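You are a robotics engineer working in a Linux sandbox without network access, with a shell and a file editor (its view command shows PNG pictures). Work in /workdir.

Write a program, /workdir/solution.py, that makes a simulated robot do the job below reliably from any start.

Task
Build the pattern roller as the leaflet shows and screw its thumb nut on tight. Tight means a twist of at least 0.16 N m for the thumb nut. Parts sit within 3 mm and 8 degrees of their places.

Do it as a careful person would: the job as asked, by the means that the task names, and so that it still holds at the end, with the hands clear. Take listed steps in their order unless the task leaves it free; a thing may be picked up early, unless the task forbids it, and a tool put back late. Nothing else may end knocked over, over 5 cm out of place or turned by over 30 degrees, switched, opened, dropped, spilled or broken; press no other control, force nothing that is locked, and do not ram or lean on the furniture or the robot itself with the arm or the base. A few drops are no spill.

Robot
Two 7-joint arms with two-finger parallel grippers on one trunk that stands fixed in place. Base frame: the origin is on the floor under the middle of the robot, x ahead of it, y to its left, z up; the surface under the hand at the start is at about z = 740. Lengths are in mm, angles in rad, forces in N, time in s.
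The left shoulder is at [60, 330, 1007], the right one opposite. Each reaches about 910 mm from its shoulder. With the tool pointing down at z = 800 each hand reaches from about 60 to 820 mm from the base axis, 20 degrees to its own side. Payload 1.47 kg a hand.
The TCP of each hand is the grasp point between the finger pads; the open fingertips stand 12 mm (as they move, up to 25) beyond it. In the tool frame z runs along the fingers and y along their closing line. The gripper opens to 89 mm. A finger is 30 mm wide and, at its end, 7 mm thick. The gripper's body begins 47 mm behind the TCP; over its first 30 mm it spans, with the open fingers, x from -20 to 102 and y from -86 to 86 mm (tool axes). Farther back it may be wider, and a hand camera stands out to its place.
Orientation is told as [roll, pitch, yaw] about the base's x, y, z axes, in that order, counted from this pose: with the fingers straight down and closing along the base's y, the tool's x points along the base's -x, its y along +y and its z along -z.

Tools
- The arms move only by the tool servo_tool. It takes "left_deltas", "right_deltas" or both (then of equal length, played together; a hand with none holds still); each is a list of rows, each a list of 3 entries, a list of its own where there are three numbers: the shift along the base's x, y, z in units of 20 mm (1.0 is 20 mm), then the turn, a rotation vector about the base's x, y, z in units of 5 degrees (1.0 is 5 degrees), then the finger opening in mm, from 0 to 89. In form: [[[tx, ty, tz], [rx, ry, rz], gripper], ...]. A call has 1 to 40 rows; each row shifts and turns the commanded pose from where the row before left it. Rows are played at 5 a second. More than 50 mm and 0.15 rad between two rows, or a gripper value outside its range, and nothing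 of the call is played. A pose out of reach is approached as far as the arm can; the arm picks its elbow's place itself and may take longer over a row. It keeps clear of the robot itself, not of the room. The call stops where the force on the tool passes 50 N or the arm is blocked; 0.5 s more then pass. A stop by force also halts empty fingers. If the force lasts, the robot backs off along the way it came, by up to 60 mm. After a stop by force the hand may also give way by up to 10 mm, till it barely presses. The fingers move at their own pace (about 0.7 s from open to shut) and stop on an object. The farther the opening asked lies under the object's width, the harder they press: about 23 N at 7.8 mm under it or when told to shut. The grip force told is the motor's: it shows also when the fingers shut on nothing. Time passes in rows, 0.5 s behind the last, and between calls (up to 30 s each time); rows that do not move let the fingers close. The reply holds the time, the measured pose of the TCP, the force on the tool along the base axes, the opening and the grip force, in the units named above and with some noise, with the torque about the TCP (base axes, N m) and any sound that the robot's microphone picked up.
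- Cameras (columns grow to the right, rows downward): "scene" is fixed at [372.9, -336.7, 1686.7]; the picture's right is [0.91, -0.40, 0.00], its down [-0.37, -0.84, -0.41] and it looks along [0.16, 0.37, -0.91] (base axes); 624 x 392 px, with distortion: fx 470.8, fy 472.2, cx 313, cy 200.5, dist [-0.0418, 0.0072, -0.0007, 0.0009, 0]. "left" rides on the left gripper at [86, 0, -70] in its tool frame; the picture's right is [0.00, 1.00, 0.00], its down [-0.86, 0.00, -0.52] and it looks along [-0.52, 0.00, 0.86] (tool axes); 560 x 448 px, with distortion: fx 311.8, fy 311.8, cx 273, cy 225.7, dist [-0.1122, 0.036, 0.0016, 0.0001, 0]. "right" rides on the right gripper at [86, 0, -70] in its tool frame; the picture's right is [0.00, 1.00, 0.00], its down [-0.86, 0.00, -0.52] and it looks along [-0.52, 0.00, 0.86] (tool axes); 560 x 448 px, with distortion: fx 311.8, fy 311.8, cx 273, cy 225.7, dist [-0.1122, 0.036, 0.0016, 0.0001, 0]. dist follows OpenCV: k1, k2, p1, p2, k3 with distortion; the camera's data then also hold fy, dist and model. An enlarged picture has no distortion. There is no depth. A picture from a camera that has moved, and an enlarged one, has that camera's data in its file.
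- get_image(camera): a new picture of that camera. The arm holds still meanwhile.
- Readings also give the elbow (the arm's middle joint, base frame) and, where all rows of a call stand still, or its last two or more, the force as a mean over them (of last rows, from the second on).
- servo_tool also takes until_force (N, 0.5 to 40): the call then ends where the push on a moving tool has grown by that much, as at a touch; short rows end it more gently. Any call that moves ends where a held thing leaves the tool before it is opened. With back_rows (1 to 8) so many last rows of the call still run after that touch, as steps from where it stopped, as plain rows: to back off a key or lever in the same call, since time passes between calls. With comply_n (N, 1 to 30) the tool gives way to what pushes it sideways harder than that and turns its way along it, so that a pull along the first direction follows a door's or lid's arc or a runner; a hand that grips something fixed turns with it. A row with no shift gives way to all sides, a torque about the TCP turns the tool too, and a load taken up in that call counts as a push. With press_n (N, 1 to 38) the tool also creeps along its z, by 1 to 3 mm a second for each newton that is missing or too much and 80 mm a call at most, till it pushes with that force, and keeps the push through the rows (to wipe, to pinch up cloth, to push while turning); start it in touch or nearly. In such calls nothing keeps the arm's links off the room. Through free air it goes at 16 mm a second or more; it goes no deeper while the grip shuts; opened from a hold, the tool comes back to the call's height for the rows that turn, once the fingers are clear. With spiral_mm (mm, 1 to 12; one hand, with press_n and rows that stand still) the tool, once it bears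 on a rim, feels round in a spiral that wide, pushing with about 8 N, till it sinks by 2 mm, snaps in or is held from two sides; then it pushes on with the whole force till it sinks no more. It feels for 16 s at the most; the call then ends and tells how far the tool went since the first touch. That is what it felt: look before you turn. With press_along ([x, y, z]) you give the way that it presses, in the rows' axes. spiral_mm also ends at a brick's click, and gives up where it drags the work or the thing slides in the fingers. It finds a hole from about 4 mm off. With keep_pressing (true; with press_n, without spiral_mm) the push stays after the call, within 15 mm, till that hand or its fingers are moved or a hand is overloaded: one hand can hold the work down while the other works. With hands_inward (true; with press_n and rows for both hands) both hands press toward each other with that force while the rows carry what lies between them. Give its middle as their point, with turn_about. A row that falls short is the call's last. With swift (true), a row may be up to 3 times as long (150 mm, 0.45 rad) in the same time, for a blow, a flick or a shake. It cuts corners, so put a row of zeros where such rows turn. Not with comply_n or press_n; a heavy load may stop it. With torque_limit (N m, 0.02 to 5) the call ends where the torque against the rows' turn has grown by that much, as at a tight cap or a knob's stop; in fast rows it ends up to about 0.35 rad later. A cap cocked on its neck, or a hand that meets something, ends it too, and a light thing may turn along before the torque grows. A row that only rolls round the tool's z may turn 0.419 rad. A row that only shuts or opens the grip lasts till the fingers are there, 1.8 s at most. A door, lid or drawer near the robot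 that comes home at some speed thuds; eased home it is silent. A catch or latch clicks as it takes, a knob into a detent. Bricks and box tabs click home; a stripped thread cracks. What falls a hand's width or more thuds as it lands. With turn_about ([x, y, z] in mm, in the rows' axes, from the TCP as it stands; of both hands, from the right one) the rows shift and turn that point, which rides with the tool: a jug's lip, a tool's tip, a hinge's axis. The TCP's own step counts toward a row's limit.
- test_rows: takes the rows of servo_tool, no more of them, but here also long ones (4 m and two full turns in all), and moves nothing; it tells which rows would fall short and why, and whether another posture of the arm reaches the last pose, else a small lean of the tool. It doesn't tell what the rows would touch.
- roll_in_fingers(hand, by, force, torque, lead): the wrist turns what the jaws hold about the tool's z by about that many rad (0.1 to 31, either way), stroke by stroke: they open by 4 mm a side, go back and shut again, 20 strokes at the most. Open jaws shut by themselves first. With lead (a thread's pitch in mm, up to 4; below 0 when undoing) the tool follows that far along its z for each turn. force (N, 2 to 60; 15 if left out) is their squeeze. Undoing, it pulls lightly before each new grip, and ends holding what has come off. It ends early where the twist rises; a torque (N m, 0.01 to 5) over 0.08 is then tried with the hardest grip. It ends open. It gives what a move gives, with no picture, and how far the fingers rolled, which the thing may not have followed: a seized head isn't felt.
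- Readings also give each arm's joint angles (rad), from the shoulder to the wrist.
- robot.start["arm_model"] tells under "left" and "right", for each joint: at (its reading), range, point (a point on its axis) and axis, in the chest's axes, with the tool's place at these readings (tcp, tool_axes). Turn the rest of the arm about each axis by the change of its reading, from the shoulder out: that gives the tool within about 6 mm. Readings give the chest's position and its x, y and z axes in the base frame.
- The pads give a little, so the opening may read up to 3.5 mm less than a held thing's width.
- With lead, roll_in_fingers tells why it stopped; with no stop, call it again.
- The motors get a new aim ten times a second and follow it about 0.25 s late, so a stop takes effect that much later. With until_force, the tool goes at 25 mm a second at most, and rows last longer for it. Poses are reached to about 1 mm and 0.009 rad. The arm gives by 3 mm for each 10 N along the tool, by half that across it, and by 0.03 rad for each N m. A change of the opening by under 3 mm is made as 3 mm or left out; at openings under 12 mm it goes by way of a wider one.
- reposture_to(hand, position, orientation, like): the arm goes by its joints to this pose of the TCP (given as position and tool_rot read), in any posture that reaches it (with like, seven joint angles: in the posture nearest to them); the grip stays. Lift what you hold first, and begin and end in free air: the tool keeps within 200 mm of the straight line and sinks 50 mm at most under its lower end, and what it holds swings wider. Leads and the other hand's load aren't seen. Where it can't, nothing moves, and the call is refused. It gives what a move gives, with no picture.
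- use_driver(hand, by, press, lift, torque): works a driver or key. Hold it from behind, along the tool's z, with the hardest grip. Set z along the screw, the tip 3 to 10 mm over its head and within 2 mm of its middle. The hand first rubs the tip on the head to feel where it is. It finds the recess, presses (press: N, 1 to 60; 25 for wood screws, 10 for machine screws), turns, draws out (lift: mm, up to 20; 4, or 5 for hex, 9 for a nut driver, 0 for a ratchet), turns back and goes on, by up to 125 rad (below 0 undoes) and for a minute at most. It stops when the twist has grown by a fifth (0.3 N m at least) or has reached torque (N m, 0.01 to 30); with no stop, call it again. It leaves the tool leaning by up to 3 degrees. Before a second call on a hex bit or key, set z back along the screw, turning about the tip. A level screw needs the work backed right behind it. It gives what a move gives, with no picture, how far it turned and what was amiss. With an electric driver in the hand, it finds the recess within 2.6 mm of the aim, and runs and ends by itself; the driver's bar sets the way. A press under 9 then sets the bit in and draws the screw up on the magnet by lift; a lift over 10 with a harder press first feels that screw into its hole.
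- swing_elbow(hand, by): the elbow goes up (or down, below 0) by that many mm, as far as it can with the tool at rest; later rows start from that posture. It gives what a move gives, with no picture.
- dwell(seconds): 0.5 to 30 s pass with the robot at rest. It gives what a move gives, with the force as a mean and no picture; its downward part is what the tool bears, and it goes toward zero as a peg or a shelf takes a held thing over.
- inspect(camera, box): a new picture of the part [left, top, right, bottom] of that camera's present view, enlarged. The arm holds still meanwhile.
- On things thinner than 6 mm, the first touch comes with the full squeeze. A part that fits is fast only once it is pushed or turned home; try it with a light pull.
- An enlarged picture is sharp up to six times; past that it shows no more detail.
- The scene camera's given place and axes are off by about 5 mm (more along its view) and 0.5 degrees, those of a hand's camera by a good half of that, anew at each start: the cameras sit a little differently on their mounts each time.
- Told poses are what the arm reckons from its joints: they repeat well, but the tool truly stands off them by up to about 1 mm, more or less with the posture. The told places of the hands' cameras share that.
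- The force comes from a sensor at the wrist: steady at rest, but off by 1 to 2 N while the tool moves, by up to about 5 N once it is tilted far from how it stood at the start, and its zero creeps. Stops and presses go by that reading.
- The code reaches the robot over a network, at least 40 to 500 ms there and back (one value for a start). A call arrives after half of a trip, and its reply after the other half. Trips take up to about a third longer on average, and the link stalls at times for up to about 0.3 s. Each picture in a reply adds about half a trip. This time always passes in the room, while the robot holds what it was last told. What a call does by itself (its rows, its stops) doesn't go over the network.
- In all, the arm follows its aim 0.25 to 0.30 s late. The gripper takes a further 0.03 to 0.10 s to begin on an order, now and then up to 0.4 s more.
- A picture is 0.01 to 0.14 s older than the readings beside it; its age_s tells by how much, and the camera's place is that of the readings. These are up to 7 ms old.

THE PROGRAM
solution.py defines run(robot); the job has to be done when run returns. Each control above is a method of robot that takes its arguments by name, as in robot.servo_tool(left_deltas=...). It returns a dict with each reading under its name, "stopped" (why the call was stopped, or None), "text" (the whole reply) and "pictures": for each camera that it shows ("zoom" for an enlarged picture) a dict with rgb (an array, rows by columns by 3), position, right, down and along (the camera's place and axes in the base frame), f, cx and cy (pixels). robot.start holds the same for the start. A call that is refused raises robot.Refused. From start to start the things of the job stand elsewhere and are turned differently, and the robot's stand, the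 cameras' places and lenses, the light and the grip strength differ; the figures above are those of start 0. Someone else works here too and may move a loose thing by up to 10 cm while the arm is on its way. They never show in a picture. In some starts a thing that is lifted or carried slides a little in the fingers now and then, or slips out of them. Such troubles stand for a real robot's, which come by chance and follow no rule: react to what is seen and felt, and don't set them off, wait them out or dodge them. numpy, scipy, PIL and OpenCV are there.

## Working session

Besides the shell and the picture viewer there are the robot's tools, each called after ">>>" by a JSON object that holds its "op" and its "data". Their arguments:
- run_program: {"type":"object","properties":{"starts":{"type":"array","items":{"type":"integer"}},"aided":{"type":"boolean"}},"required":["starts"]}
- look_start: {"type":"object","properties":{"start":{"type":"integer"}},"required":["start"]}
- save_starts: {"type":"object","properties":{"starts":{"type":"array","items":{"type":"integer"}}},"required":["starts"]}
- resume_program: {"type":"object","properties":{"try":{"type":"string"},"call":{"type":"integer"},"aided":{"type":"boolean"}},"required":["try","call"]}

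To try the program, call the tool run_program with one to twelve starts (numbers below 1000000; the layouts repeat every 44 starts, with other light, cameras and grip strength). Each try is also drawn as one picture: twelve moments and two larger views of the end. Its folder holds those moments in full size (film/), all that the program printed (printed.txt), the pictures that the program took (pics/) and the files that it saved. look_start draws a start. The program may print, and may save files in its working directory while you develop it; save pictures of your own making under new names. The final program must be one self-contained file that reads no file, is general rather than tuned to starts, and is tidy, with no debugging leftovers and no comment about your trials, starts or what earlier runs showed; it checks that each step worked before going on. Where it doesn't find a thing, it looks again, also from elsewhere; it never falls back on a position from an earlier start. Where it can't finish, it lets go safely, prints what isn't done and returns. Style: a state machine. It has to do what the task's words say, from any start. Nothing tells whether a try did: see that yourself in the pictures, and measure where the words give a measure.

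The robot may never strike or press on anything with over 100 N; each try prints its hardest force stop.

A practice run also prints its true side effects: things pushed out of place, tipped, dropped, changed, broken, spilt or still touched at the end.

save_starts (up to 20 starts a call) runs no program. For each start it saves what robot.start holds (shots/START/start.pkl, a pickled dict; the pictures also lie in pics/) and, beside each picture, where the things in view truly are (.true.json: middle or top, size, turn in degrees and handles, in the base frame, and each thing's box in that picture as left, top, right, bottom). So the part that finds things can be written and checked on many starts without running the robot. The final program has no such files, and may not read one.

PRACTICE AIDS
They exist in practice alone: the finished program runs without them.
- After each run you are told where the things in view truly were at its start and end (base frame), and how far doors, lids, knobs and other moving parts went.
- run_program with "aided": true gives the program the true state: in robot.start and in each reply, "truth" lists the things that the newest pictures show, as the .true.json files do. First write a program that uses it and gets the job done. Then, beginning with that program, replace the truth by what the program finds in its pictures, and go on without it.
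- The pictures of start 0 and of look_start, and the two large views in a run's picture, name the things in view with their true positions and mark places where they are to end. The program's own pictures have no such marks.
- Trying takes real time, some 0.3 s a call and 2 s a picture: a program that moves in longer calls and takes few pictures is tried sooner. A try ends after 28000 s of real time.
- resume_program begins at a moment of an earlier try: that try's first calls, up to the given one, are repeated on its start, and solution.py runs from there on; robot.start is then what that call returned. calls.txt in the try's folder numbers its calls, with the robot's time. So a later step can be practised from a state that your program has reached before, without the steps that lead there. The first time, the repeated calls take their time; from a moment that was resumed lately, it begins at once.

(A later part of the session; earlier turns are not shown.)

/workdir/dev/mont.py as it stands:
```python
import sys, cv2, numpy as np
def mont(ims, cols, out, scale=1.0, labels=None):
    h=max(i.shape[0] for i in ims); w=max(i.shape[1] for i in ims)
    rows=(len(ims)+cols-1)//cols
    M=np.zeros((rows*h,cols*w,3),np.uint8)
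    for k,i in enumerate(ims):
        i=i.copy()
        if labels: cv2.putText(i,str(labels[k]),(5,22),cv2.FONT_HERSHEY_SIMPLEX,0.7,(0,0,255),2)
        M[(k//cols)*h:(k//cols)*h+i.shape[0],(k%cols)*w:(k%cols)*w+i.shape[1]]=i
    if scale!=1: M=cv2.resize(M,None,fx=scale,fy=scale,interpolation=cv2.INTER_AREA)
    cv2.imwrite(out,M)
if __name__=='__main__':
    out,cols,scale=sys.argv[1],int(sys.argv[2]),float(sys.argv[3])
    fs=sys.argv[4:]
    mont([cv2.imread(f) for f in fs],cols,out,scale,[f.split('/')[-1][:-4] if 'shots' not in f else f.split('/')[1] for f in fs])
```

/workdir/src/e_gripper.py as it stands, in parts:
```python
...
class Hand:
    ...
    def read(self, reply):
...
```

```bash
cd /workdir; python dev/sum.py runs/017_start* | cut -c1-330
```

```text
== runs/017_start16
SURVEY 
  36.4 core L14:.96 Gl(-0,0,0) C:.83/.88 H16:.76/.79(-0.3,-0.4,t0) T:.71 th-3.5 th-0.5 S18:.73/.62(-0.4) 
  81.5 blue L20:.78 Gr(-0,0,0) C:.11/.12 !!it has moved 1 
  94.0 blue !!it keeps moving 1 
  95.5 blue L24:.76 Gr(40,0,0) C:.73/.82 H26:.79/.83(-0.5,-0.3,t0) T:.62 th-1.3 th-1.6 S28:.56/.58(-1.8) 
  126.8 space L30:.85 t26 Gr(0,26,0) C:.89/.82 H32:.76/.60(-0.7,2.1,t0) T:.60 th-1.4 th-1.1 S34:.60/.61(-0.3) 
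  156.5 black L36:.70 Gr(-10,0,0) C:.67/.67 H38:.72/.72(-0.9,-0.5,t0) T:.51 th-2.1 th-0.9 S40:.46/.39(-0.6) 
  187.1 space L42:.82 Gr(-0,0,0) C:.81/.75 H44:.75/.53(-0.1,1.0,t2) T:.52 th-0.9 th-0.4 S46:.60/.54(-0.7) 
  218.0 orang L48:.75 Gr(-0,0,0) C:.73/.80 H50:.78/.76(-0.2,-0.2,t0) T:.48 th-1.4 th-0.7 S52:.55/.53(-0.5) 
  249.1 space L54:.83 Gl(0,6,6) C:.86/.77 H56:.74/.61(-0.7,0.4,t0) T:.47 th-3.0 th-0.2 S58:.57/.30(-2.1) 
  282.6 pink L60:.79 Gl(-0,0,0) C:.78/.87 H62:.78/.75(-0.6,-0.4,t0) T:.46 th-3.2 th-0.8 S64:.67/.76(-1.1) 
  311.7 end L66:.87 Gl(0,0,0) C:.90/.96 H68:.78/.62(-0.6,0.0,t1) T:.47 th-1.9 th-0.6 S70:.82/.79(-1.1) 
  340.3 thumb L72:.81 Gl(110,6,6) C:.78/.87 H74:.78/.79(-0.2,0.1,t1) T:.44 th+0.2 S76:.79/.86(6.6) TIGHTEN < fingers rolled: 19.199 strokes: 7> < fingers rolled: 18.326 strokes: 8 stopped: the twist at the wrist rose to the torque asked for> S77:.79/.53(0.1)
== runs/017_start18
SURVEY 
  40.6 core L14:.89 Gr(0,0,0) C:.86/.89 H16:.77/.81(-0.1,-0.5,t0) T:.60 th-1.3 th-0.8 S18:.78/.52(-0.9) 
  109.1 blue L20:.82 Gl(-0,0,0) C:.80/.83 H22:.88/.75(0.1,-0.5,t1) T:.65 th-2.7 th-0.8 S24:.62/.54(-2.0) 
  148.8 space L26:.84 Gr(-0,0,0) C:.88/.80 H28:.85/.74(-0.5,0.5,t2) T:.64 th-0.1 th-1.4 S30:.66/.55(0.7) 
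  185.1 black L32:.83 Gl(-0,0,0) C:.14/.09 !!it has moved 1 
  198.1 black !!it keeps moving 1 
  199.7 black L36:.85 Gl(-0,0,0) C:.76/.77 H38:.79/.77(-0.2,-0.2,t1) T:.61 th-2.8 th+0.1 S40:.56/.49(-0.8) 
  231.9 space L42:.84 Gl(10,0,0) C:.92/.79 H44:.91/.68(-0.1,1.2,t2) T:.57 th-1.9 th+0.3 S46:.66/.59(-1.1) 
  263.8 orang L48:.71 Gr(-0,0,0) C:.82/.82 H50:.85/.85(-0.5,-0.2,t0) T:.65 th-1.2 th-0.4 S52:.58/.55(-1.2) 
  300.6 space L54:.81 Gr(-0,0,0) C:.85/.80 H56:.86/.71(-0.9,0.3,t1) T:.59 th-1.0 th-0.3 S58:.60/.33(-1.2) 
  332.9 pink L60:.80 Gl(-0,0,0) C:.81/.87 H62:.85/.82(-0.5,-0.5,t0) T:.58 th-2.7 th-0.8 S64:.69/.72(-1.3) 
  368.7 end L66:.82 Gl(-40,0,0) C:.91/.87 H68:.88/.81(-0.4,0.1,t0) T:.56 th-2.8 th-0.4 S70:.84/.80(-0.9) 
  400.9 thumb L72:.83 t19 Gl(-0,25,6) C:.82/.84 H74:.77/.71(-0.1,-0.2,t1) T:.55 th+2.9 th+3.9 th+0.0 S76:.83/.85(7.9) TIGHTEN < fingers rolled: 19.199 strokes: 7> < fingers rolled: 16.057 strokes: 6> < fingers rolled: 2.304 strokes: 3 stopped: the twist at the wrist rose to the torque asked for> S77:.78/.51(-0.7)
== runs/017_start21
SURVEY 
  33.2 core L14:.96 Gl(0,0,0) C:.70/.81 H16:.75/.66(-0.1,-0.1,t0) T:.50 th-3.8 th+0.4 S18:.67/.55(-0.7) 
  77.8 blue L20:.77 Gr(-0,10,10) C:.75/.84 H22:.81/.81(-0.7,-1.2,t1) T:.47 th-2.1 th-0.4 S24:.62/.53(-0.8) 
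  110.7 space L26:.88 t26 Gr(-1,26,0) C:.91/.92 H28:.81/.73(0.2,0.1,t1) T:.49 th-1.5 th-0.1 S30:.64/.63(-0.7) 
  138.4 black L32:.77 Gl(0,0,0) C:.76/.77 H34:.83/.85(-0.1,-0.1,t0) T:.60 th-2.2 th-0.8 S36:.56/.52(-0.1) 
  171.1 space L38:.83 Gr(0,0,0) C:.84/.71 H40:.83/.77(-0.4,-0.2,t0) T:.57 th-3.2 th-0.4 S42:.65/.41(-0.9) 
  203.0 orang L44:.74 Gr(0,0,0) C:.76/.77 H46:.86/.70(-0.4,-0.7,t1) T:.53 th-2.7 th-0.7 S48:.60/.57(-1.1) 
  231.2 space L50:.83 Gr(10,14,14) C:.84/.78 H52:.77/.66(-0.5,-0.1,t0) T:.55 th-3.8 th+0.2 S54:.61/.35(-1.1) 
  258.4 pink L56:.79 Gl(-0,6,6) C:.80/.88 H58:.78/.81(-0.4,-0.2,t0) T:.55 th-3.1 th+0.3 S60:.68/.76(-0.9) 
  289.9 end L62:.87 Gl(0,0,0) C:.91/.93 H64:.82/.65(-0.1,0.3,t0) T:.49 th-2.9 th-0.3 S66:.85/.82(-0.8) 
  315.3 thumb L68:.82 Gl(0,0,0) C:.81/.89 H70:.79/.82(0.2,-0.1,t1) T:.49 th+3.9 th+4.4 th+0.5 S72:.83/.76(7.3) TIGHTEN < fingers rolled: 18.85 strokes: 7> < fingers rolled: 18.5 strokes: 8 stopped: the twist at the wrist rose to the torque asked for> S73:.79/.50(0.8)
== runs/017_start23
SURVEY 
  36.9 core L14:.96 Gl(-0,0,0) C:.76/.83 H16:.75/.76(-0.5,-0.8,t0) T:.51 th-2.4 th-0.8 S18:.74/.62(-0.2) 
  85.3 blue L20:.77 Gr(-0,0,0) C:.77/.76 H22:.84/.83(-1.0,-1.0,t0) T:.60 th-2.9 th-0.7 S24:.59/.53(-2.2) 
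  121.1 space L26:.90 t32 Gl(-0,32,0) C:.93/.88 H28:.80/.69(0.9,1.0,t3) T:.57 th-2.7 th+0.0 S30:.64/.61(-1.2) 
  155.6 black L32:.80 Gl(0,0,0) C:.73/.74 H34:.81/.79(-0.3,-0.4,t0) T:.53 th-3.0 th-0.9 S36:.55/.49(-0.8) 
  187.2 space L38:.85 Gl(0,0,0) C:.87/.78 H40:.80/.61(-0.4,1.2,t2) T:.57 th-1.4 th-0.1 S42:.63/.60(-1.9) 
  217.5 orang L44:.77 Gr(-0,0,0) C:.76/.81 H46:.84/.83(-0.4,-0.7,t0) T:.54 th-1.7 th-0.9 S48:.57/.58(-1.8) 
  252.6 space L50:.84 Gr(0,0,0) C:.82/.68 H52:.79/.66(-0.3,0.1,t1) T:.50 th-2.6 th-0.8 S54:.58/.52(-1.3) 
  282.4 pink L56:.77 Gl(-0,6,6) C:.79/.86 H58:.79/.74(-0.8,-0.7,t1) T:.57 th-1.3 th-0.5 S60:.63/.69(-1.5) 
  317.1 end L62:.85 Gl(-60,6,6) C:.88/.85 H64:.81/.74(-0.3,-0.2,t0) T:.56 th-2.4 th-0.5 S66:.83/.79(-1.5) 
  346.7 thumb L68:.79 Gr(0,0,0) C:.76/.83 H70:.76/.68(-0.7,-0.2,t0) T:.47 th+3.0 th+3.8 th-0.2 S72:.80/.77(6.3) TIGHTEN <fingers rolled: 18.5 strokes: 7> <fingers rolled: 18.85 strokes: 7> <fingers rolled: 0.017 strokes: 2 stopped: the twist at the wrist rose to the torque asked for> S73:.81/.65(0.7)
== runs/017_start32
SURVEY 
  36.9 core L14:.97 Gl(-0,0,0) C:.55/.74 H16:.77/.72(0.2,-0.2,t0) T:.74 th-1.9 th-0.2 S18:.76/.57(-0.6) 
  80.7 blue L20:.86 Gr(0,0,0) C:.81/.83 H22:.83/.81(-0.3,-0.3,t0) T:.45 th-1.8 th-0.8 S24:.62/.61(-1.2) 
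  115.1 space L26:.86 Gl(10,0,0) C:.89/.86 H28:.81/.62(-0.1,1.1,t2) T:.53 th-3.1 th-0.8 S30:.65/.53(-0.1) 
  148.6 black L32:.85 Gl(-0,0,0) C:.77/.77 H34:.79/.73(0.1,0.1,t1) T:.48 th-1.6 th-0.2 S36:.56/.48(-0.4) 
  179.2 space L38:.86 Gr(-90,0,0) C:.91/.85 H40:.82/.66(-0.1,-0.1,t0) T:.52 th-2.5 th+0.1 S42:.68/.64(-0.3) 
  216.8 orang L44:.81 Gr(-30,0,0) C:.80/.81 H46:.84/.78(0.1,-0.3,t0) T:.52 th-2.7 th-0.2 S48:.62/.52(-0.6) 
  248.6 space L50:.86 Gr(0,0,0) C:.86/.83 H52:.81/.65(0.5,0.6,t0) T:.50 th-3.3 th-0.2 S54:.59/.47(-1.1) 
  278.1 pink L56:.81 Gl(-0,0,0) C:.82/.93 H58:.80/.72(-0.6,-0.0,t0) T:.49 th-1.5 th-0.1 S60:.70/.75(-0.8) 
  312.1 end L62:.87 Gl(0,0,0) C:.06/.04 !!it has moved 1 
  320.6 end !!it keeps moving 1 
  322.1 end L66:.87 Gl(-0,0,0) C:.94/.94 H68:.83/.57(0.2,0.4,t0) T:.47 th-1.6 th-0.4 S70:.85/.80(-0.7) 
  350.6 thumb L72:.82 t20 Gl(1,20,0) C:.79/.87 H74:.81/.75(-0.2,-0.3,t1) T:.44 th+0.7 S76:.82/.78(6.7) TIGHTEN < fingers rolled: 19.199 strokes: 7> < fingers rolled: 18.309 strokes: 8 stopped: the twist at the wrist rose to the torque asked for> S77:.82/.72(0.4)
== runs/017_start42
SURVEY 
  43.8 core L14:.96 Gr(-20,0,0) C:.78/.76 H16:.80/.81(-1.0,-1.3,t0) T:.63 th-2.2 th+0.1 S18:.58/.46(1.1) 
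  91.0 blue L20:.84 Gr(-0,0,0) C:.74/.80 H22:.85/.84(-0.8,-0.9,t1) T:.56 th-1.8 th+0.0 S24:.63/.57(-0.8) 
  127.2 space L26:.85 Gr(-0,0,0) C:.88/.86 H28:.83/.65(-0.8,0.3,t2) T:.55 th-2.3 th-1.1 S30:.68/.65(-1.1) 
  162.1 black L32:.79 Gl(-0,0,0) C:.74/.77 H34:.78/.81(-0.4,-0.6,t0) T:.45 th-2.7 th-0.4 S36:.50/.49(-1.6) 
  201.4 space L38:.85 Gr(-0,0,0) C:.90/.89 H40:.84/.62(-1.0,0.3,t1) T:.55 th-3.0 th+0.1 S42:.66/.63(-1.5) 
  240.0 orang L44:.81 Gr(-0,0,0) C:.74/.77 H46:.84/.62(-0.7,-4.4,t0) T:.50 th-0.9 th-0.9 S48:.58/.51(-2.5) 
  276.5 space L50:.85 Gr(-0,0,0) C:.85/.86 H52:.83/.67(-0.7,-0.2,t1) T:.60 th-2.9 th-0.8 S54:.62/.52(-1.7) 
  310.8 pink L56:.76 Gl(-0,0,0) C:.78/.90 H58:.79/.76(-0.9,-0.7,t0) T:.53 th-1.7 th-0.9 S60:.65/.61(-1.4) 
  350.1 end L62:.87 Gl(0,0,0) C:.91/.92 H64:.79/.69(-0.7,-0.3,t0) T:.53 th-1.9 th-0.8 S66:.81/.78(-1.1) 
  385.9 thumb L68:.82 t18 Gl(-1,18,0) C:.79/.88 H70:.81/.79(-0.7,-0.6,t1) T:.54 th-0.2 S72:.80/.87(6.2) TIGHTEN < fingers rolled: 19.199 strokes: 7> < fingers rolled: 18.134 strokes: 8 stopped: the twist at the wrist rose to the torque asked for> S73:.78/.73(-1.1)
== runs/017_start66
SURVEY 
  36.0 core L14:.78 t95 Gr(-0,41,54) C:.84/.88 SET_DOWN H16:.72/.72(0.3,0.1,t55) Gr(-60,55,118) !!it can't be grasped straight 1 
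  94.9 core L18:.84 Gr(0,0,0) C:.55/.80 H20:.64/.76(-0.0,-0.7,t0) T:.57 th-1.4 th-1.1 S22:.64/.58(-0.6) 
  129.7 blue L24:.76 Gr(-0,6,6) C:.75/.79 !!the fingers miss it 1 
  140.7 blue !!it keeps moving 1 
  142.3 blue L28:.78 Gr(0,6,6) C:.74/.83 H30:.81/.81(-0.8,-1.1,t0) T:.53 th-1.8 th-0.2 S32:.55/.39(-0.5) 
  171.9 space L34:.82 Gr(10,0,0) C:.84/.90 H36:.81/.70(-0.2,-0.9,t1) T:.62 th-2.8 th-0.8 S38:.62/.54(-0.6) 
  200.6 black L40:.73 Gl(-0,0,0) C:.71/.77 H42:.80/.84(-0.5,-0.5,t0) T:.53 th-0.0 th+49.6 S44:.14/.10(1.5) !!it isn't in its place on the axle 1 SURVEY !!it wasn't found 1 SURVEY !!it wasn't found 2 S69:.13/.17(-3.8) !!it sticks on the core 1 PRESS_DOWN S70:.40/.34(1.5) 
  331.3 space L72:.81 Gl(-0,0,0) C:.83/.87 H74:.84/.73(-0.3,0.3,t2) T:.55 th-1.8 th-0.1 S76:.60/.62(-1.5) 
  364.2 orang L78:.67 Gr(0,0,0) C:.75/.81 H80:.85/.77(0.1,-0.4,t1) T:.53 th-3.0 th-0.8 S82:.57/.56(-0.8) 
  397.9 space L84:.82 Gl(10,0,0) C:.84/.84 H86:.80/.60(-1.0,0.7,t1) T:.56 th-1.6 th-0.2 S88:.56/.50(-1.5) 
  430.1 pink L90:.70 Gl(0,0,0) C:.76/.93 H92:.78/.80(-0.8,-0.8,t0) T:.53 th+0.1 th+20.0 S94:.65/.72(-1.3) 
  458.2 end L96:.72 Gl(-0,6,6) C:.88/.93 H98:.80/.75(0.4,-0.2,t0) T:.55 th-2.5 th-0.5 S100:.79/.79(-2.0) 
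  485.9 thumb L102:.83 Gl(0,0,0) C:.76/.89 H104:.77/.83(-0.1,-0.0,t1) T:.47 th+3.3 th+4.8 th+0.1 S106:.79/.53(7.0) TIGHTEN < fingers rolled: 19.373 strokes: 7> < fingers rolled: 17.977 strokes: 8 stopped: the twist at the wrist rose to the torque asked for> S107:.77/.43(-0.2)
== runs/017_start8
SURVEY 
  33.3 core L14:.97 Gl(0,0,0) C:.82/.79 H16:.77/.59(-0.3,-0.1,t0) T:.52 th-2.8 th-0.2 S18:.77/.72(-0.7) 
  99.4 blue L20:.81 Gr(0,0,0) C:.82/.87 H22:.87/.90(0.4,0.5,t0) T:.69 th-3.1 th-0.6 S24:.62/.54(-1.1) 
  131.5 space L26:.83 Gl(80,0,0) C:.91/.89 H28:.82/.68(-0.2,0.7,t1) T:.55 th-2.9 th-0.5 S30:.67/.59(0.5) 
  165.9 black L32:.81 Gl(-0,0,0) C:.74/.72 H34:.78/.77(0.3,0.2,t0) T:.62 th-2.2 th-0.8 S36:.52/.44(-1.0) 
  193.9 space L38:.84 Gr(-0,0,0) C:.90/.85 H40:.85/.71(0.1,1.1,t0) T:.57 th-2.2 th-0.3 S42:.68/.63(0.1) 
  224.5 orang L44:.78 Gr(0,0,0) C:.81/.79 H46:.86/.80(-0.3,0.2,t0) T:.62 th-2.6 th+0.3 S48:.62/.55(-0.9) 
  252.2 space L50:.83 Gl(-50,0,0) C:.89/.89 H52:.85/.73(0.4,0.4,t0) T:.53 th-1.5 th+0.1 S54:.62/.41(0.1) 
  283.8 pink L56:.77 Gl(0,0,0) C:.78/.90 H58:.83/.83(-0.3,0.2,t1) T:.64 th-3.3 th-0.4 S60:.69/.71(-1.1) 
  311.0 end L62:.87 Gl(0,0,0) C:.94/.93 H64:.86/.67(-0.1,0.3,t0) T:.55 th-2.0 th-0.4 S66:.83/.81(-1.2) 
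  337.4 thumb L68:.84 t21 Gr(0,21,0) C:.81/.86 H70:.77/.62(-0.4,-0.5,t1) T:.53 th+2.3 S72:.84/.64(7.2) TIGHTEN <fingers rolled: 17.977 strokes: 7> <fingers rolled: 18.85 strokes: 7> <fingers rolled: 3.543 strokes: 5 stopped: the twist at the wrist rose to the torque asked for> S73:.82/.81(0.9)
```

View /workdir/runs/017_start66/film.png

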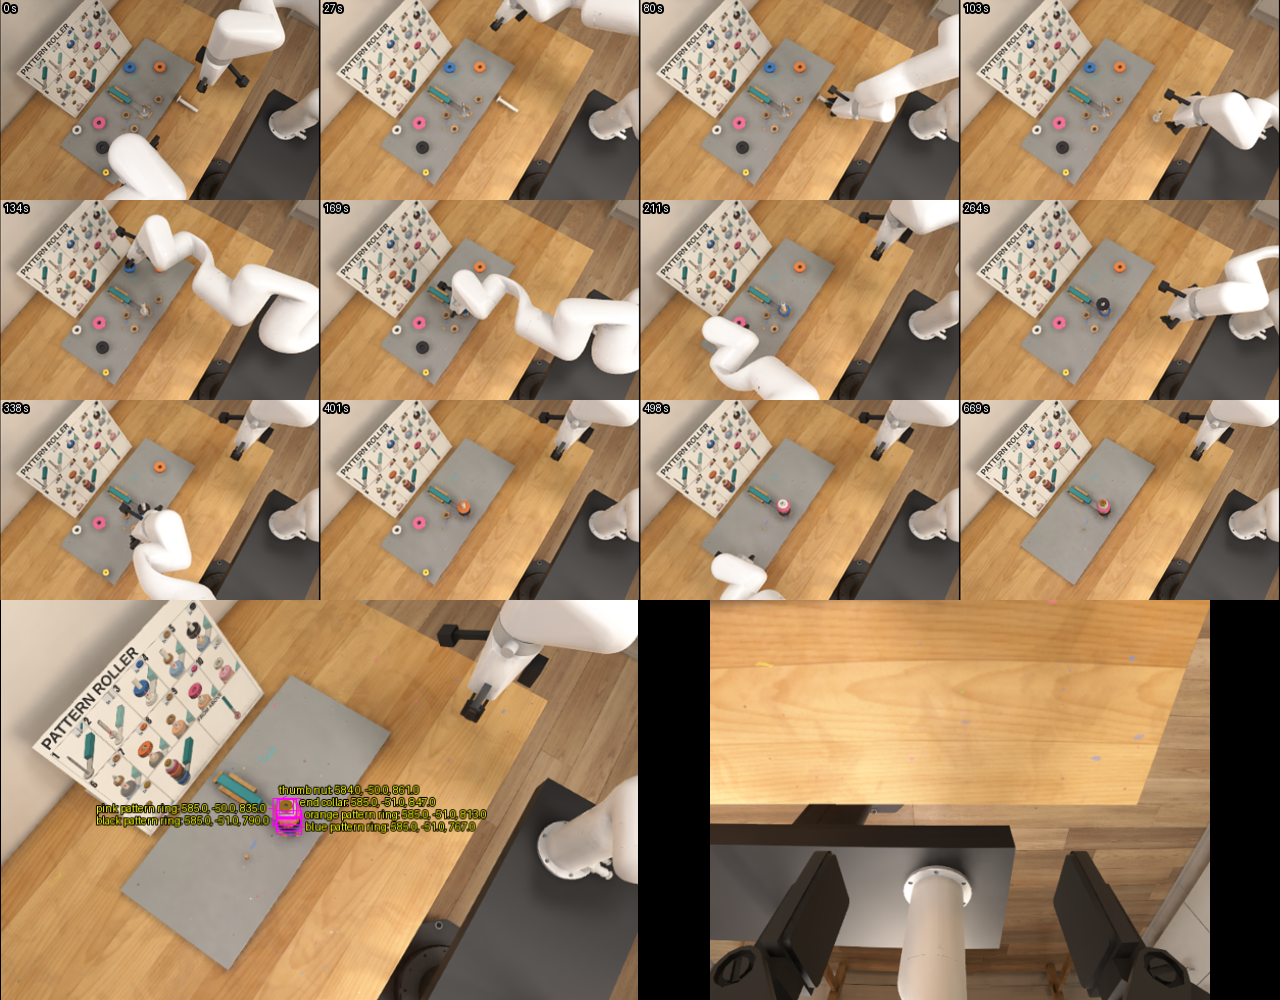

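```bash
cd /workdir && R=runs/017_start66; awk '($1>214 && $1<233) || ($1>307 && $1<332) || ($1>444 && $1<459)' $R/log.txt | cut -c1-190; python dev/mont.py view/m1.png 3 0.8 $R/o042_held.jpg $R/o043_tip.jpg $R/o044_seat.jpg $R/o069_seat.jpg $R/o070_seat.jpg $R/o093_tip.jpg
```

```text
 214.7      l [640.6, 169.5, 773.1] [0.001, -0.002, 3.137] F [-0.2, -0.1, 0.3] Tz 0.02 gap 64.80 0.00 q 0.6/0.7/-0.4/1.6/0.3/0.8 j7 0.05
 216.4      l [640.7, 169.6, 773.4] [0.001, -0.002, 3.137] F [0.0, 0.5, 0.6] Tz 0.02 gap 50.00 23.30 q 0.6/0.7/-0.4/1.6/0.3/0.8 j7 0.05
 216.4 STATE lift black ring cpu 96
 217.8      l [639.9, 169.1, 797.7] [0.001, -0.002, 3.137] F [-0.2, -0.4, -0.1] Tz 0.01 gap 50.00 22.60 q 0.6/0.7/-0.4/1.6/0.3/0.9 j7 0.07
 219.5      l [640.9, 169.7, 918.9] [0.001, -0.002, 3.137] F [-0.1, 0.0, 0.0] Tz 0.01 gap 50.00 22.70 q 0.6/0.5/-0.5/1.5/0.3/1.2 j7 0.11
 219.5 STATE carry black ring cpu 96
 219.5 STATE align black ring cpu 96
 221.7      l [544.3, -49.7, 907.5] [0.0, -0.001, 3.14] F [-0.3, 0.0, 0.1] Tz 0.02 gap 50.00 23.40 q 1.0/0.6/-0.4/1.5/0.2/1.1 j7 0.53
 221.7 held 42 black ring P[543.29 -49.81 882.58]^[-0.03 -0.12]t0 d [-0.54  0.13 -0.52] 0.80 0.84
 221.7 tip 43 None P[585.64 -49.72 749.  ]^[-0.  0.]t0 d [ 0.27 -0.38  0.  ] 0.68 0.53
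 224.0      l [587.2, -49.7, 894.6] [0.0, -0.001, 3.138] F [0.0, 0.0, -0.1] Tz 0.01 gap 50.00 22.80 q 0.9/0.7/-0.4/1.3/0.3/1.2 j7 0.49
 224.0 STATE thread black ring cpu 96
 228.1      l [587.1, -50.1, 873.9] [0.0, -0.001, 3.14] F [-0.2, 0.1, -0.2] Tz 0.02 gap 50.00 22.90 q 0.9/0.7/-0.4/1.3/0.3/1.2 j7 0.48 stopped in row 16 (left hand): TOUCH
 228.1 thread black ring 849.00 P[586.09 -50.21 848.98]^[-0.03 -0.12]t0 [585.64 -49.72 749.  ]
 228.1 STATE lower black ring cpu 96
 229.3      l [586.7, -49.5, 872.5] [0.0, -0.001, 3.14] F [-0.2, -0.5, -0.7] Tz 0.02 gap 50.00 22.10 q 0.9/0.7/-0.4/1.3/0.3/1.2 j7 0.48 stopped in row 3 (left hand): TOUCH
 229.3 thread low 798.00 P[585.69 -49.61 847.58]^[-0.03 -0.12]t0 [585.64 -49.72 749.  ]
 231.0      l [587.2, -50.1, 873.6] [0.002, 0.0, 3.14] F [-0.2, -0.2, 0.2] Tz 0.01 gap 88.70 0.10 q 0.9/0.7/-0.4/1.3/0.3/1.2 j7 0.48
 231.0 STATE check black ring cpu 96
 232.3      l [610.6, -49.6, 908.4] [0.0, 0.0, 3.138] F [0.0, -0.2, 0.2] Tz 0.01 gap 88.70 0.10 q 0.8/0.8/-0.3/1.1/0.3/1.3 j7 0.48
 232.3 seat 44 black ring P[585.35 -50.25 784.5 ]^[1.57 0.5 ]t2 d [-0.29 -0.53  1.5 ] 0.14 0.10
 232.3 AGAIN it isn't in its place on the axle 1
 232.3 STATE survey black ring cpu 97
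 307.9      r [496.6, -49.9, 962.6] [0.003, 0.384, -3.14] F [0.1, 0.2, 0.1] Tz -0.02 gap 88.70 0.10 q 0.7/-0.0/-0.1/2.2/-0.4/0.7 j7 0.88
 307.9 STATE choose black ring cpu 117
 307.9 AGAIN it wasn't found 2
 307.9 STATE check black ring cpu 117
 318.6      r [610.6, -49.3, 908.4] [0.0, 0.002, -3.14] F [-0.3, 0.1, 0.5] Tz -0.02 gap 88.70 0.10 q 0.6/0.6/-0.1/1.5/0.1/1.1 j7 0.43
 318.6 seat 69 black ring P[586.22 -50.17 779.17]^[-3.25  0.81]t3 d [ 0.58 -0.45 -3.83] 0.13 0.17
 318.6 AGAIN it sticks on the core 1
 318.6 STATE press_down black ring cpu 117
 320.0      r [585.7, -50.0, 908.7] [-0.002, 0.003, -3.142] F [-0.2, 0.1, 0.7] Tz -0.02 gap 21.60 0.10 q 0.6/0.5/-0.1/1.6/0.1/1.1 j7 0.45
 327.6      r [585.1, -49.4, 822.0] [-0.002, 0.002, -3.142] F [-0.5, -0.2, 2.6] Tz -0.02 gap 21.60 0.40 q 0.6/0.6/-0.1/1.7/0.1/0.9 j7 0.45
 329.7      r [585.5, -49.7, 821.1] [0.0, 0.0, -3.142] F [-0.1, -0.3, 0.6] Tz -0.01 gap 88.40 0.00 q 0.6/0.6/-0.1/1.7/0.1/0.9 j7 0.45
 329.7 STATE check black ring cpu 117
 331.3      r [610.0, -49.8, 907.5] [0.0, 0.0, -3.142] F [0.0, 0.0, 0.3] Tz -0.02 gap 88.40 0.00 q 0.6/0.6/-0.1/1.5/0.1/1.1 j7 0.43
 331.3 seat 70 black ring P[585.29 -50.67 784.47]^[-0.05 -0.72]t1 d [-0.35 -0.95  1.47] 0.40 0.34
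 331.3 STATE choose black ring cpu 117
 331.3 STATE look spacer cpu 117
 445.8      l [714.2, 96.7, 919.0] [0.005, 0.002, -3.14] F [0.2, 0.5, 0.1] Tz 0.02 gap 48.50 26.70 q 0.4/0.9/-0.1/0.8/0.1/1.4 j7 0.33
 445.8 STATE carry pink ring cpu 125
 445.8 STATE align pink ring cpu 125
 447.8      l [543.7, -50.6, 906.9] [0.0, 0.0, 3.136] F [-0.1, 0.1, -0.2] Tz 0.03 gap 48.50 26.90 q 0.7/0.5/-0.1/1.5/0.0/1.1 j7 0.64
 447.8 held 92 pink ring P[542.44 -50.64 881.99]^[-0.01 -0.21]t0 d [-0.77 -0.16 -0.81] 0.78 0.80
 447.8 tip 93 None P[585.69 -50.68 749.  ]^[0. 0.]t0 d [-0.31 -0.06  0.  ] 0.69 0.53
 450.2      l [587.4, -50.2, 894.4] [0.005, 0.002, 3.137] F [0.2, 0.4, -0.2] Tz 0.03 gap 48.50 26.40 q 0.7/0.7/-0.1/1.3/0.0/1.2 j7 0.59
 450.2 STATE thread pink ring cpu 126
 454.1      l [587.9, -50.7, 874.0] [0.005, 0.0, 3.138] F [-0.7, 0.8, 0.0] Tz 0.03 gap 48.50 27.20 q 0.7/0.7/-0.1/1.3/0.0/1.1 j7 0.59 stopped in row 15 (left hand): TOUCH
 454.1 thread pink ring 849.00 P[586.64 -50.86 849.09]^[-0.01  0.08]t0 [585.69 -50.68 749.  ]
 454.1 STATE lower pink ring cpu 126
 455.3      l [588.0, -50.8, 873.9] [0.005, 0.002, 3.138] F [-0.9, 0.8, 0.0] Tz 0.03 gap 48.50 26.80 q 0.7/0.7/-0.1/1.3/0.0/1.1 j7 0.59 stopped in row 3 (left hand): TOUCH
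 455.3 thread low 829.00 P[586.79 -50.96 848.99]^[-0.12  0.08]t0 [585.69 -50.68 749.  ]
 457.0      l [588.0, -50.9, 874.0] [0.006, 0.002, 3.136] F [-0.1, 0.1, 0.3] Tz 0.04 gap 88.70 0.00 q 0.7/0.7/-0.1/1.3/0.0/1.1 j7 0.59
 457.0 STATE check pink ring cpu 126
 458.2      l [609.6, -50.8, 908.0] [-0.002, -0.003, 3.136] F [0.1, 0.3, 0.3] Tz 0.02 gap 88.70 0.00 q 0.6/0.8/-0.1/1.1/0.0/1.3 j7 0.58
 458.2 seat 94 pink ring P[585.8  -50.13 827.7 ]^[-0.27 -0.03]t0 d [ 0.11  0.55 -1.3 ] 0.65 0.72
 458.2 STATE choose pink ring cpu 126
 458.2 STATE look end collar cpu 126
```

View /workdir/view/m1.png

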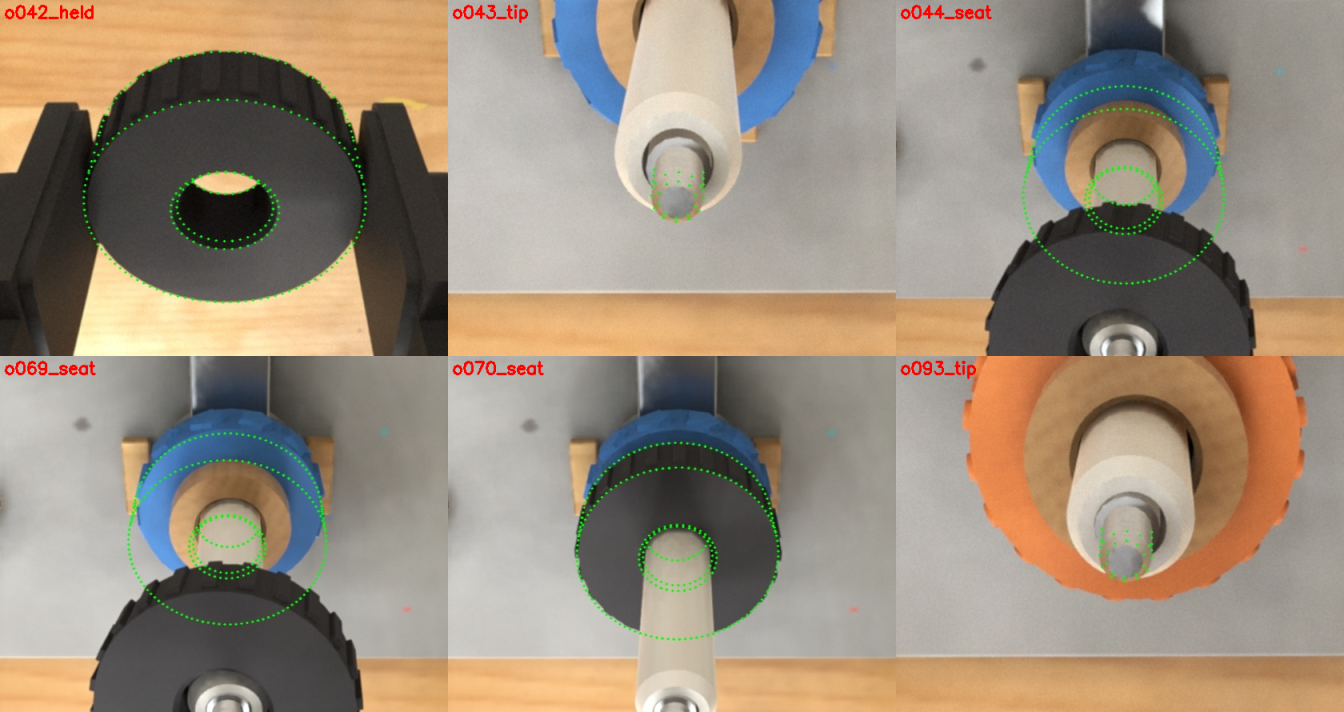

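```bash
cd /workdir && cat > dev/t17.py <<'E'
import re,glob,sys
rows=[]
for f in sorted(sum((glob.glob(g+'/log.txt') for g in sys.argv[1:]),[])):
    L=open(f).read().split('\n')
    for i,l in enumerate(L):
        m=re.search(r'thread (\w+) ring (\S+) P\[(.*?)\].*\[(.*?)\]$',l)
        if m:
            r=L[i-1]; g=re.search(r'F \[(.*?)\].*gap (\S+) (\S+)',r); low=[x for x in L[i+1:i+5] if 'thread low' in x]
            if not low: continue
            j=L.index(low[0]); ml=re.search(r'low (\S+) P\[(.*?)\]',low[0]); g2=re.search(r'F \[(.*?)\]',L[j-1])
            p=[float(v) for v in m.group(3).split()]; a=[float(v) for v in m.group(4).split()]
            rows.append((float(g.group(3)),f[5:-8],m.group(1),g.group(2),'TOUCH' if 'TOUCH' in r else '-',f'{p[2]-849:+.1f}',f'off {p[0]-a[0]:+.1f} {p[1]-a[1]:+.1f}',g.group(1),'low',f"{float(ml.group(2).split()[2])-float(ml.group(1)):+.1f}",'TOUCH' if 'TOUCH' in L[j-1] else '-',g2.group(1)))
for r in sorted(rows): print(*r)
E
python dev/t17.py 'runs/01[3-7]*' | awk 'NR%4==0 || $1>22 || $5=="TOUCH"'
```

```text
17.4 015_start7 black 49.90 - -2.1 off -0.1 -0.1 -0.2, -0.1, -0.1 low -0.3 - -0.1, -0.4, -0.1
18.8 015_start7 pink 50.50 - -1.8 off -0.5 -0.2 0.0, -0.5, -0.4 low -0.1 - -0.2, -0.3, -0.2
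19.9 017_start42 black 50.40 - -2.7 off +0.2 +0.3 -0.2, -0.3, -0.5 low -0.4 - -0.3, 0.0, -0.6
20.6 016_start22 blue 48.80 - -1.5 off +0.6 -0.8 0.2, -0.1, -0.2 low -0.9 - 0.3, 0.2, -0.3
21.9 017_start32 blue 49.90 - -1.8 off +0.6 -0.3 0.5, 0.5, -0.5 low -0.8 - 0.4, 0.5, -0.5
22.1 017_start18 orange 49.70 - -1.2 off +0.8 -0.2 -0.1, -0.2, -0.1 low -0.4 - -0.8, -0.6, 0.9
22.2 017_start42 blue 49.20 - -1.8 off +0.5 +0.6 0.1, 0.1, -0.3 low +0.0 - -0.1, 0.0, 0.0
22.3 013_start48 blue 49.90 - -1.5 off +0.9 +0.0 -0.4, 0.0, 0.0 low -1.6 - -0.3, 0.3, -0.2
22.3 017_start18 pink 49.90 - -2.7 off +0.6 -0.5 -0.1, -0.2, -0.4 low -0.8 - 0.0, 0.1, -0.1
22.3 017_start21 pink 49.90 - -3.1 off -0.2 -0.5 -0.4, -0.3, 0.1 low +0.3 - -0.5, -0.1, 0.5
22.4 013_start30 blue 49.90 - -1.9 off +0.7 -0.1 0.1, 0.2, 0.0 low -0.6 - 0.3, -0.3, 0.1
22.5 015_start37 orange 50.00 - -3.6 off -0.2 +0.0 -0.2, 0.5, -0.4 low -0.0 - -0.5, 0.6, -0.3
22.5 017_start32 pink 49.90 - -1.5 off +0.2 -0.4 0.0, 0.1, 0.0 low -0.1 - 0.0, 0.2, 0.2
22.6 015_start33 blue 50.00 - -1.5 off +0.3 -0.2 0.3, -0.1, -0.4 low -1.3 - 0.4, -0.1, -0.2
22.6 017_start23 pink 50.00 - -1.3 off +0.3 -0.4 -0.1, 0.4, -0.1 low -0.5 - -0.3, 0.4, -0.3
22.8 015_start43 orange 50.00 - -2.8 off +0.4 +0.1 0.1, 0.9, -0.2 low +0.0 - -0.2, 0.5, 1.6
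22.8 017_start32 black 49.90 - -1.6 off +0.5 +0.6 0.0, -0.1, -0.1 low -0.2 - 0.1, 0.3, 0.0
22.9 017_start66 black 50.00 TOUCH -0.0 off +0.5 -0.5 -0.2, 0.1, -0.2 low +49.6 TOUCH -0.2, -0.5, -0.7
23.1 013_start30 black 49.90 - -1.9 off +0.7 +0.6 0.3, 0.0, -0.1 low -0.9 - 0.3, 0.2, -0.2
23.1 015_start37 black 50.00 - -2.9 off -0.3 +0.0 0.0, 0.3, -0.3 low -1.0 - -0.1, 0.3, -0.3
23.1 017_start23 blue 50.00 - -2.9 off +0.8 +0.0 0.2, 0.0, -0.2 low -0.7 - 0.2, -0.1, 0.0
23.1 017_start23 orange 50.00 - -1.7 off +0.0 +0.1 0.1, -0.3, -0.3 low -0.9 - -0.1, -0.3, -0.1
23.3 016_start38 black 50.00 - -2.5 off +0.5 +0.2 0.1, -0.1, -0.4 low -0.2 - 0.1, 0.1, -0.5
23.3 017_start21 black 49.90 - -2.2 off +0.2 +0.2 -0.1, -0.2, 0.2 low -0.8 - 0.0, -0.1, 0.4
23.3 017_start23 black 50.00 - -3.0 off +0.1 +0.0 0.1, 0.1, 0.3 low -0.9 - -0.1, -0.1, 0.4
23.4 015_start33 black 50.00 - -1.4 off -0.0 -0.2 -0.2, 0.1, -0.4 low -1.0 - -0.5, 0.2, -0.2
23.4 015_start43 pink 50.00 - -2.6 off +0.2 -0.1 0.4, 1.1, 0.1 low -0.3 - -0.2, 0.9, 1.2
23.5 015_start37 pink 50.00 - -1.9 off +0.8 -0.6 -0.5, 0.1, -0.4 low -0.8 - -0.2, 0.0, 0.0
23.6 013_start30 pink 49.90 - -1.8 off +0.8 +0.2 0.2, -0.2, -0.1 low -0.2 - 0.4, -0.2, 0.4
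23.7 013_start3 orange 49.90 - -2.6 off +0.6 +0.4 0.0, 0.0, 0.0 low -0.4 - 0.3, 0.3, 0.9
23.7 017_start18 black 49.90 - -2.8 off +0.3 +0.8 0.0, 0.0, -0.2 low +0.1 - -0.2, -0.1, -0.4
23.8 015_start43 black 48.40 - -2.5 off +0.4 +0.1 -0.4, 0.4, -0.1 low -0.5 - -0.4, 0.0, -0.3
23.8 016_start38 orange 50.00 - -1.8 off +1.0 -0.6 -0.4, -0.2, 0.3 low -0.4 - 0.3, -0.3, 0.8
23.9 015_start43 blue 50.00 - -1.4 off -0.6 +0.3 -0.1, 0.1, -0.4 low -0.8 - -0.1, 0.2, -0.2
24.1 016_start20 pink 50.10 - -2.0 off +0.2 +0.3 0.2, -0.1, -0.3 low -0.8 - -0.1, 0.2, 0.9
24.1 017_start21 orange 49.90 - -2.7 off +0.6 +0.1 -0.4, -0.6, -0.1 low -0.7 - -0.6, -0.5, -0.1
24.2 013_start48 orange 49.90 - -1.1 off +0.5 -0.2 -0.4, 0.6, 0.2 low -0.3 - -1.3, 0.0, 1.3
24.3 016_start20 orange 50.10 - -2.2 off +0.4 +0.1 -0.2, 0.1, -0.3 low -0.5 - 0.0, 0.3, -0.2
24.4 013_start48 black 48.50 - -2.7 off +0.3 +0.4 0.0, 0.3, -0.4 low -0.4 - 0.0, 0.2, -0.6
24.5 017_start18 blue 49.70 - -2.7 off +0.5 +0.7 0.0, 0.0, -0.2 low -0.8 - -0.2, 0.2, -0.2
24.8 013_start3 black 48.90 - -3.0 off +0.1 -0.6 0.3, 0.0, -0.2 low -0.9 - 0.1, 0.0, 0.1
25.5 017_start32 orange 49.60 - -2.7 off +0.2 +0.2 0.1, 0.4, -0.6 low -0.2 - 0.1, 0.6, -0.3
26.0 013_start48 pink 48.70 - -3.0 off +0.6 +0.5 -0.2, 0.0, -0.3 low -0.5 - -0.1, 0.1, -0.7
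26.1 017_start16 orange 48.80 - -1.4 off -0.4 -0.0 -0.2, 0.1, 0.3 low -0.7 - -0.2, 0.1, 0.4
26.3 013_start3 pink 48.40 - -1.4 off +0.5 +0.1 0.4, -0.2, -0.3 low -1.2 - 0.2, -0.1, -0.2
26.5 016_start38 pink 48.40 - -2.0 off -0.0 -0.5 0.3, 0.1, -0.6 low -0.3 - 0.4, 0.2, -0.6
26.5 017_start66 blue 48.50 - -1.8 off +0.4 +0.1 -0.3, 0.0, -0.3 low -0.2 - -0.4, 0.3, 0.0
26.5 017_start66 orange 50.00 - -3.0 off -0.0 -0.1 -0.2, 0.2, 0.2 low -0.8 - -0.4, -0.2, 1.3
26.7 015_start10 pink 48.80 - -1.6 off -0.1 +1.1 -0.2, -0.3, -0.2 low -0.4 - 0.1, -0.1, -0.9
26.7 017_start16 black 48.80 - -2.1 off -0.2 -0.4 0.2, 0.1, 0.2 low -0.9 - 0.2, 0.0, 0.4
26.8 013_start3 blue 49.10 - -1.2 off +0.6 -0.1 0.1, 0.2, -0.1 low -1.8 - 0.0, 0.5, 0.2
26.8 015_start33 pink 49.20 - -3.3 off +0.5 -0.1 -0.6, 0.2, -0.3 low +0.0 - -0.4, 0.0, -0.4
26.9 017_start21 blue 48.40 - -2.1 off +0.5 +0.0 -0.3, -0.3, -0.8 low -0.4 - -0.6, -0.8, -0.2
27.0 013_start30 orange 49.20 - -2.3 off +1.0 +0.3 -0.1, 0.1, 0.1 low -0.2 - -0.1, -0.9, 1.2
27.0 015_start10 black 48.80 - -1.5 off -0.0 +0.1 0.3, -0.1, 0.0 low +0.1 - 0.3, -0.2, 0.0
27.0 016_start38 blue 49.60 - -1.2 off +0.1 +0.3 -0.1, 0.0, 0.3 low -0.3 - 0.0, 0.0, 0.7
27.1 015_start33 orange 48.50 - -1.3 off +0.7 -0.3 0.6, -0.1, -0.2 low -0.6 - 0.9, 0.1, 0.8
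27.1 017_start16 pink 49.20 - -3.2 off +0.6 -0.1 -0.6, -0.1, -0.9 low -0.8 - -1.1, 0.3, -0.8
27.2 017_start66 pink 48.50 TOUCH +0.1 off +0.9 -0.2 -0.7, 0.8, 0.0 low +20.0 TOUCH -0.9, 0.8, 0.0
27.3 017_start16 blue 49.20 - -1.3 off +0.6 +0.1 0.0, 0.2, 0.1 low -1.6 - 0.3, 0.0, 0.1
27.4 015_start10 blue 49.70 - -3.6 off -0.2 -0.7 0.1, -0.9, -0.1 low -0.2 - 0.1, -0.7, -0.2
27.9 015_start10 orange 49.20 - -3.1 off +0.4 -0.1 0.5, -0.4, -0.6 low -0.3 - 0.4, 0.1, -0.1
```

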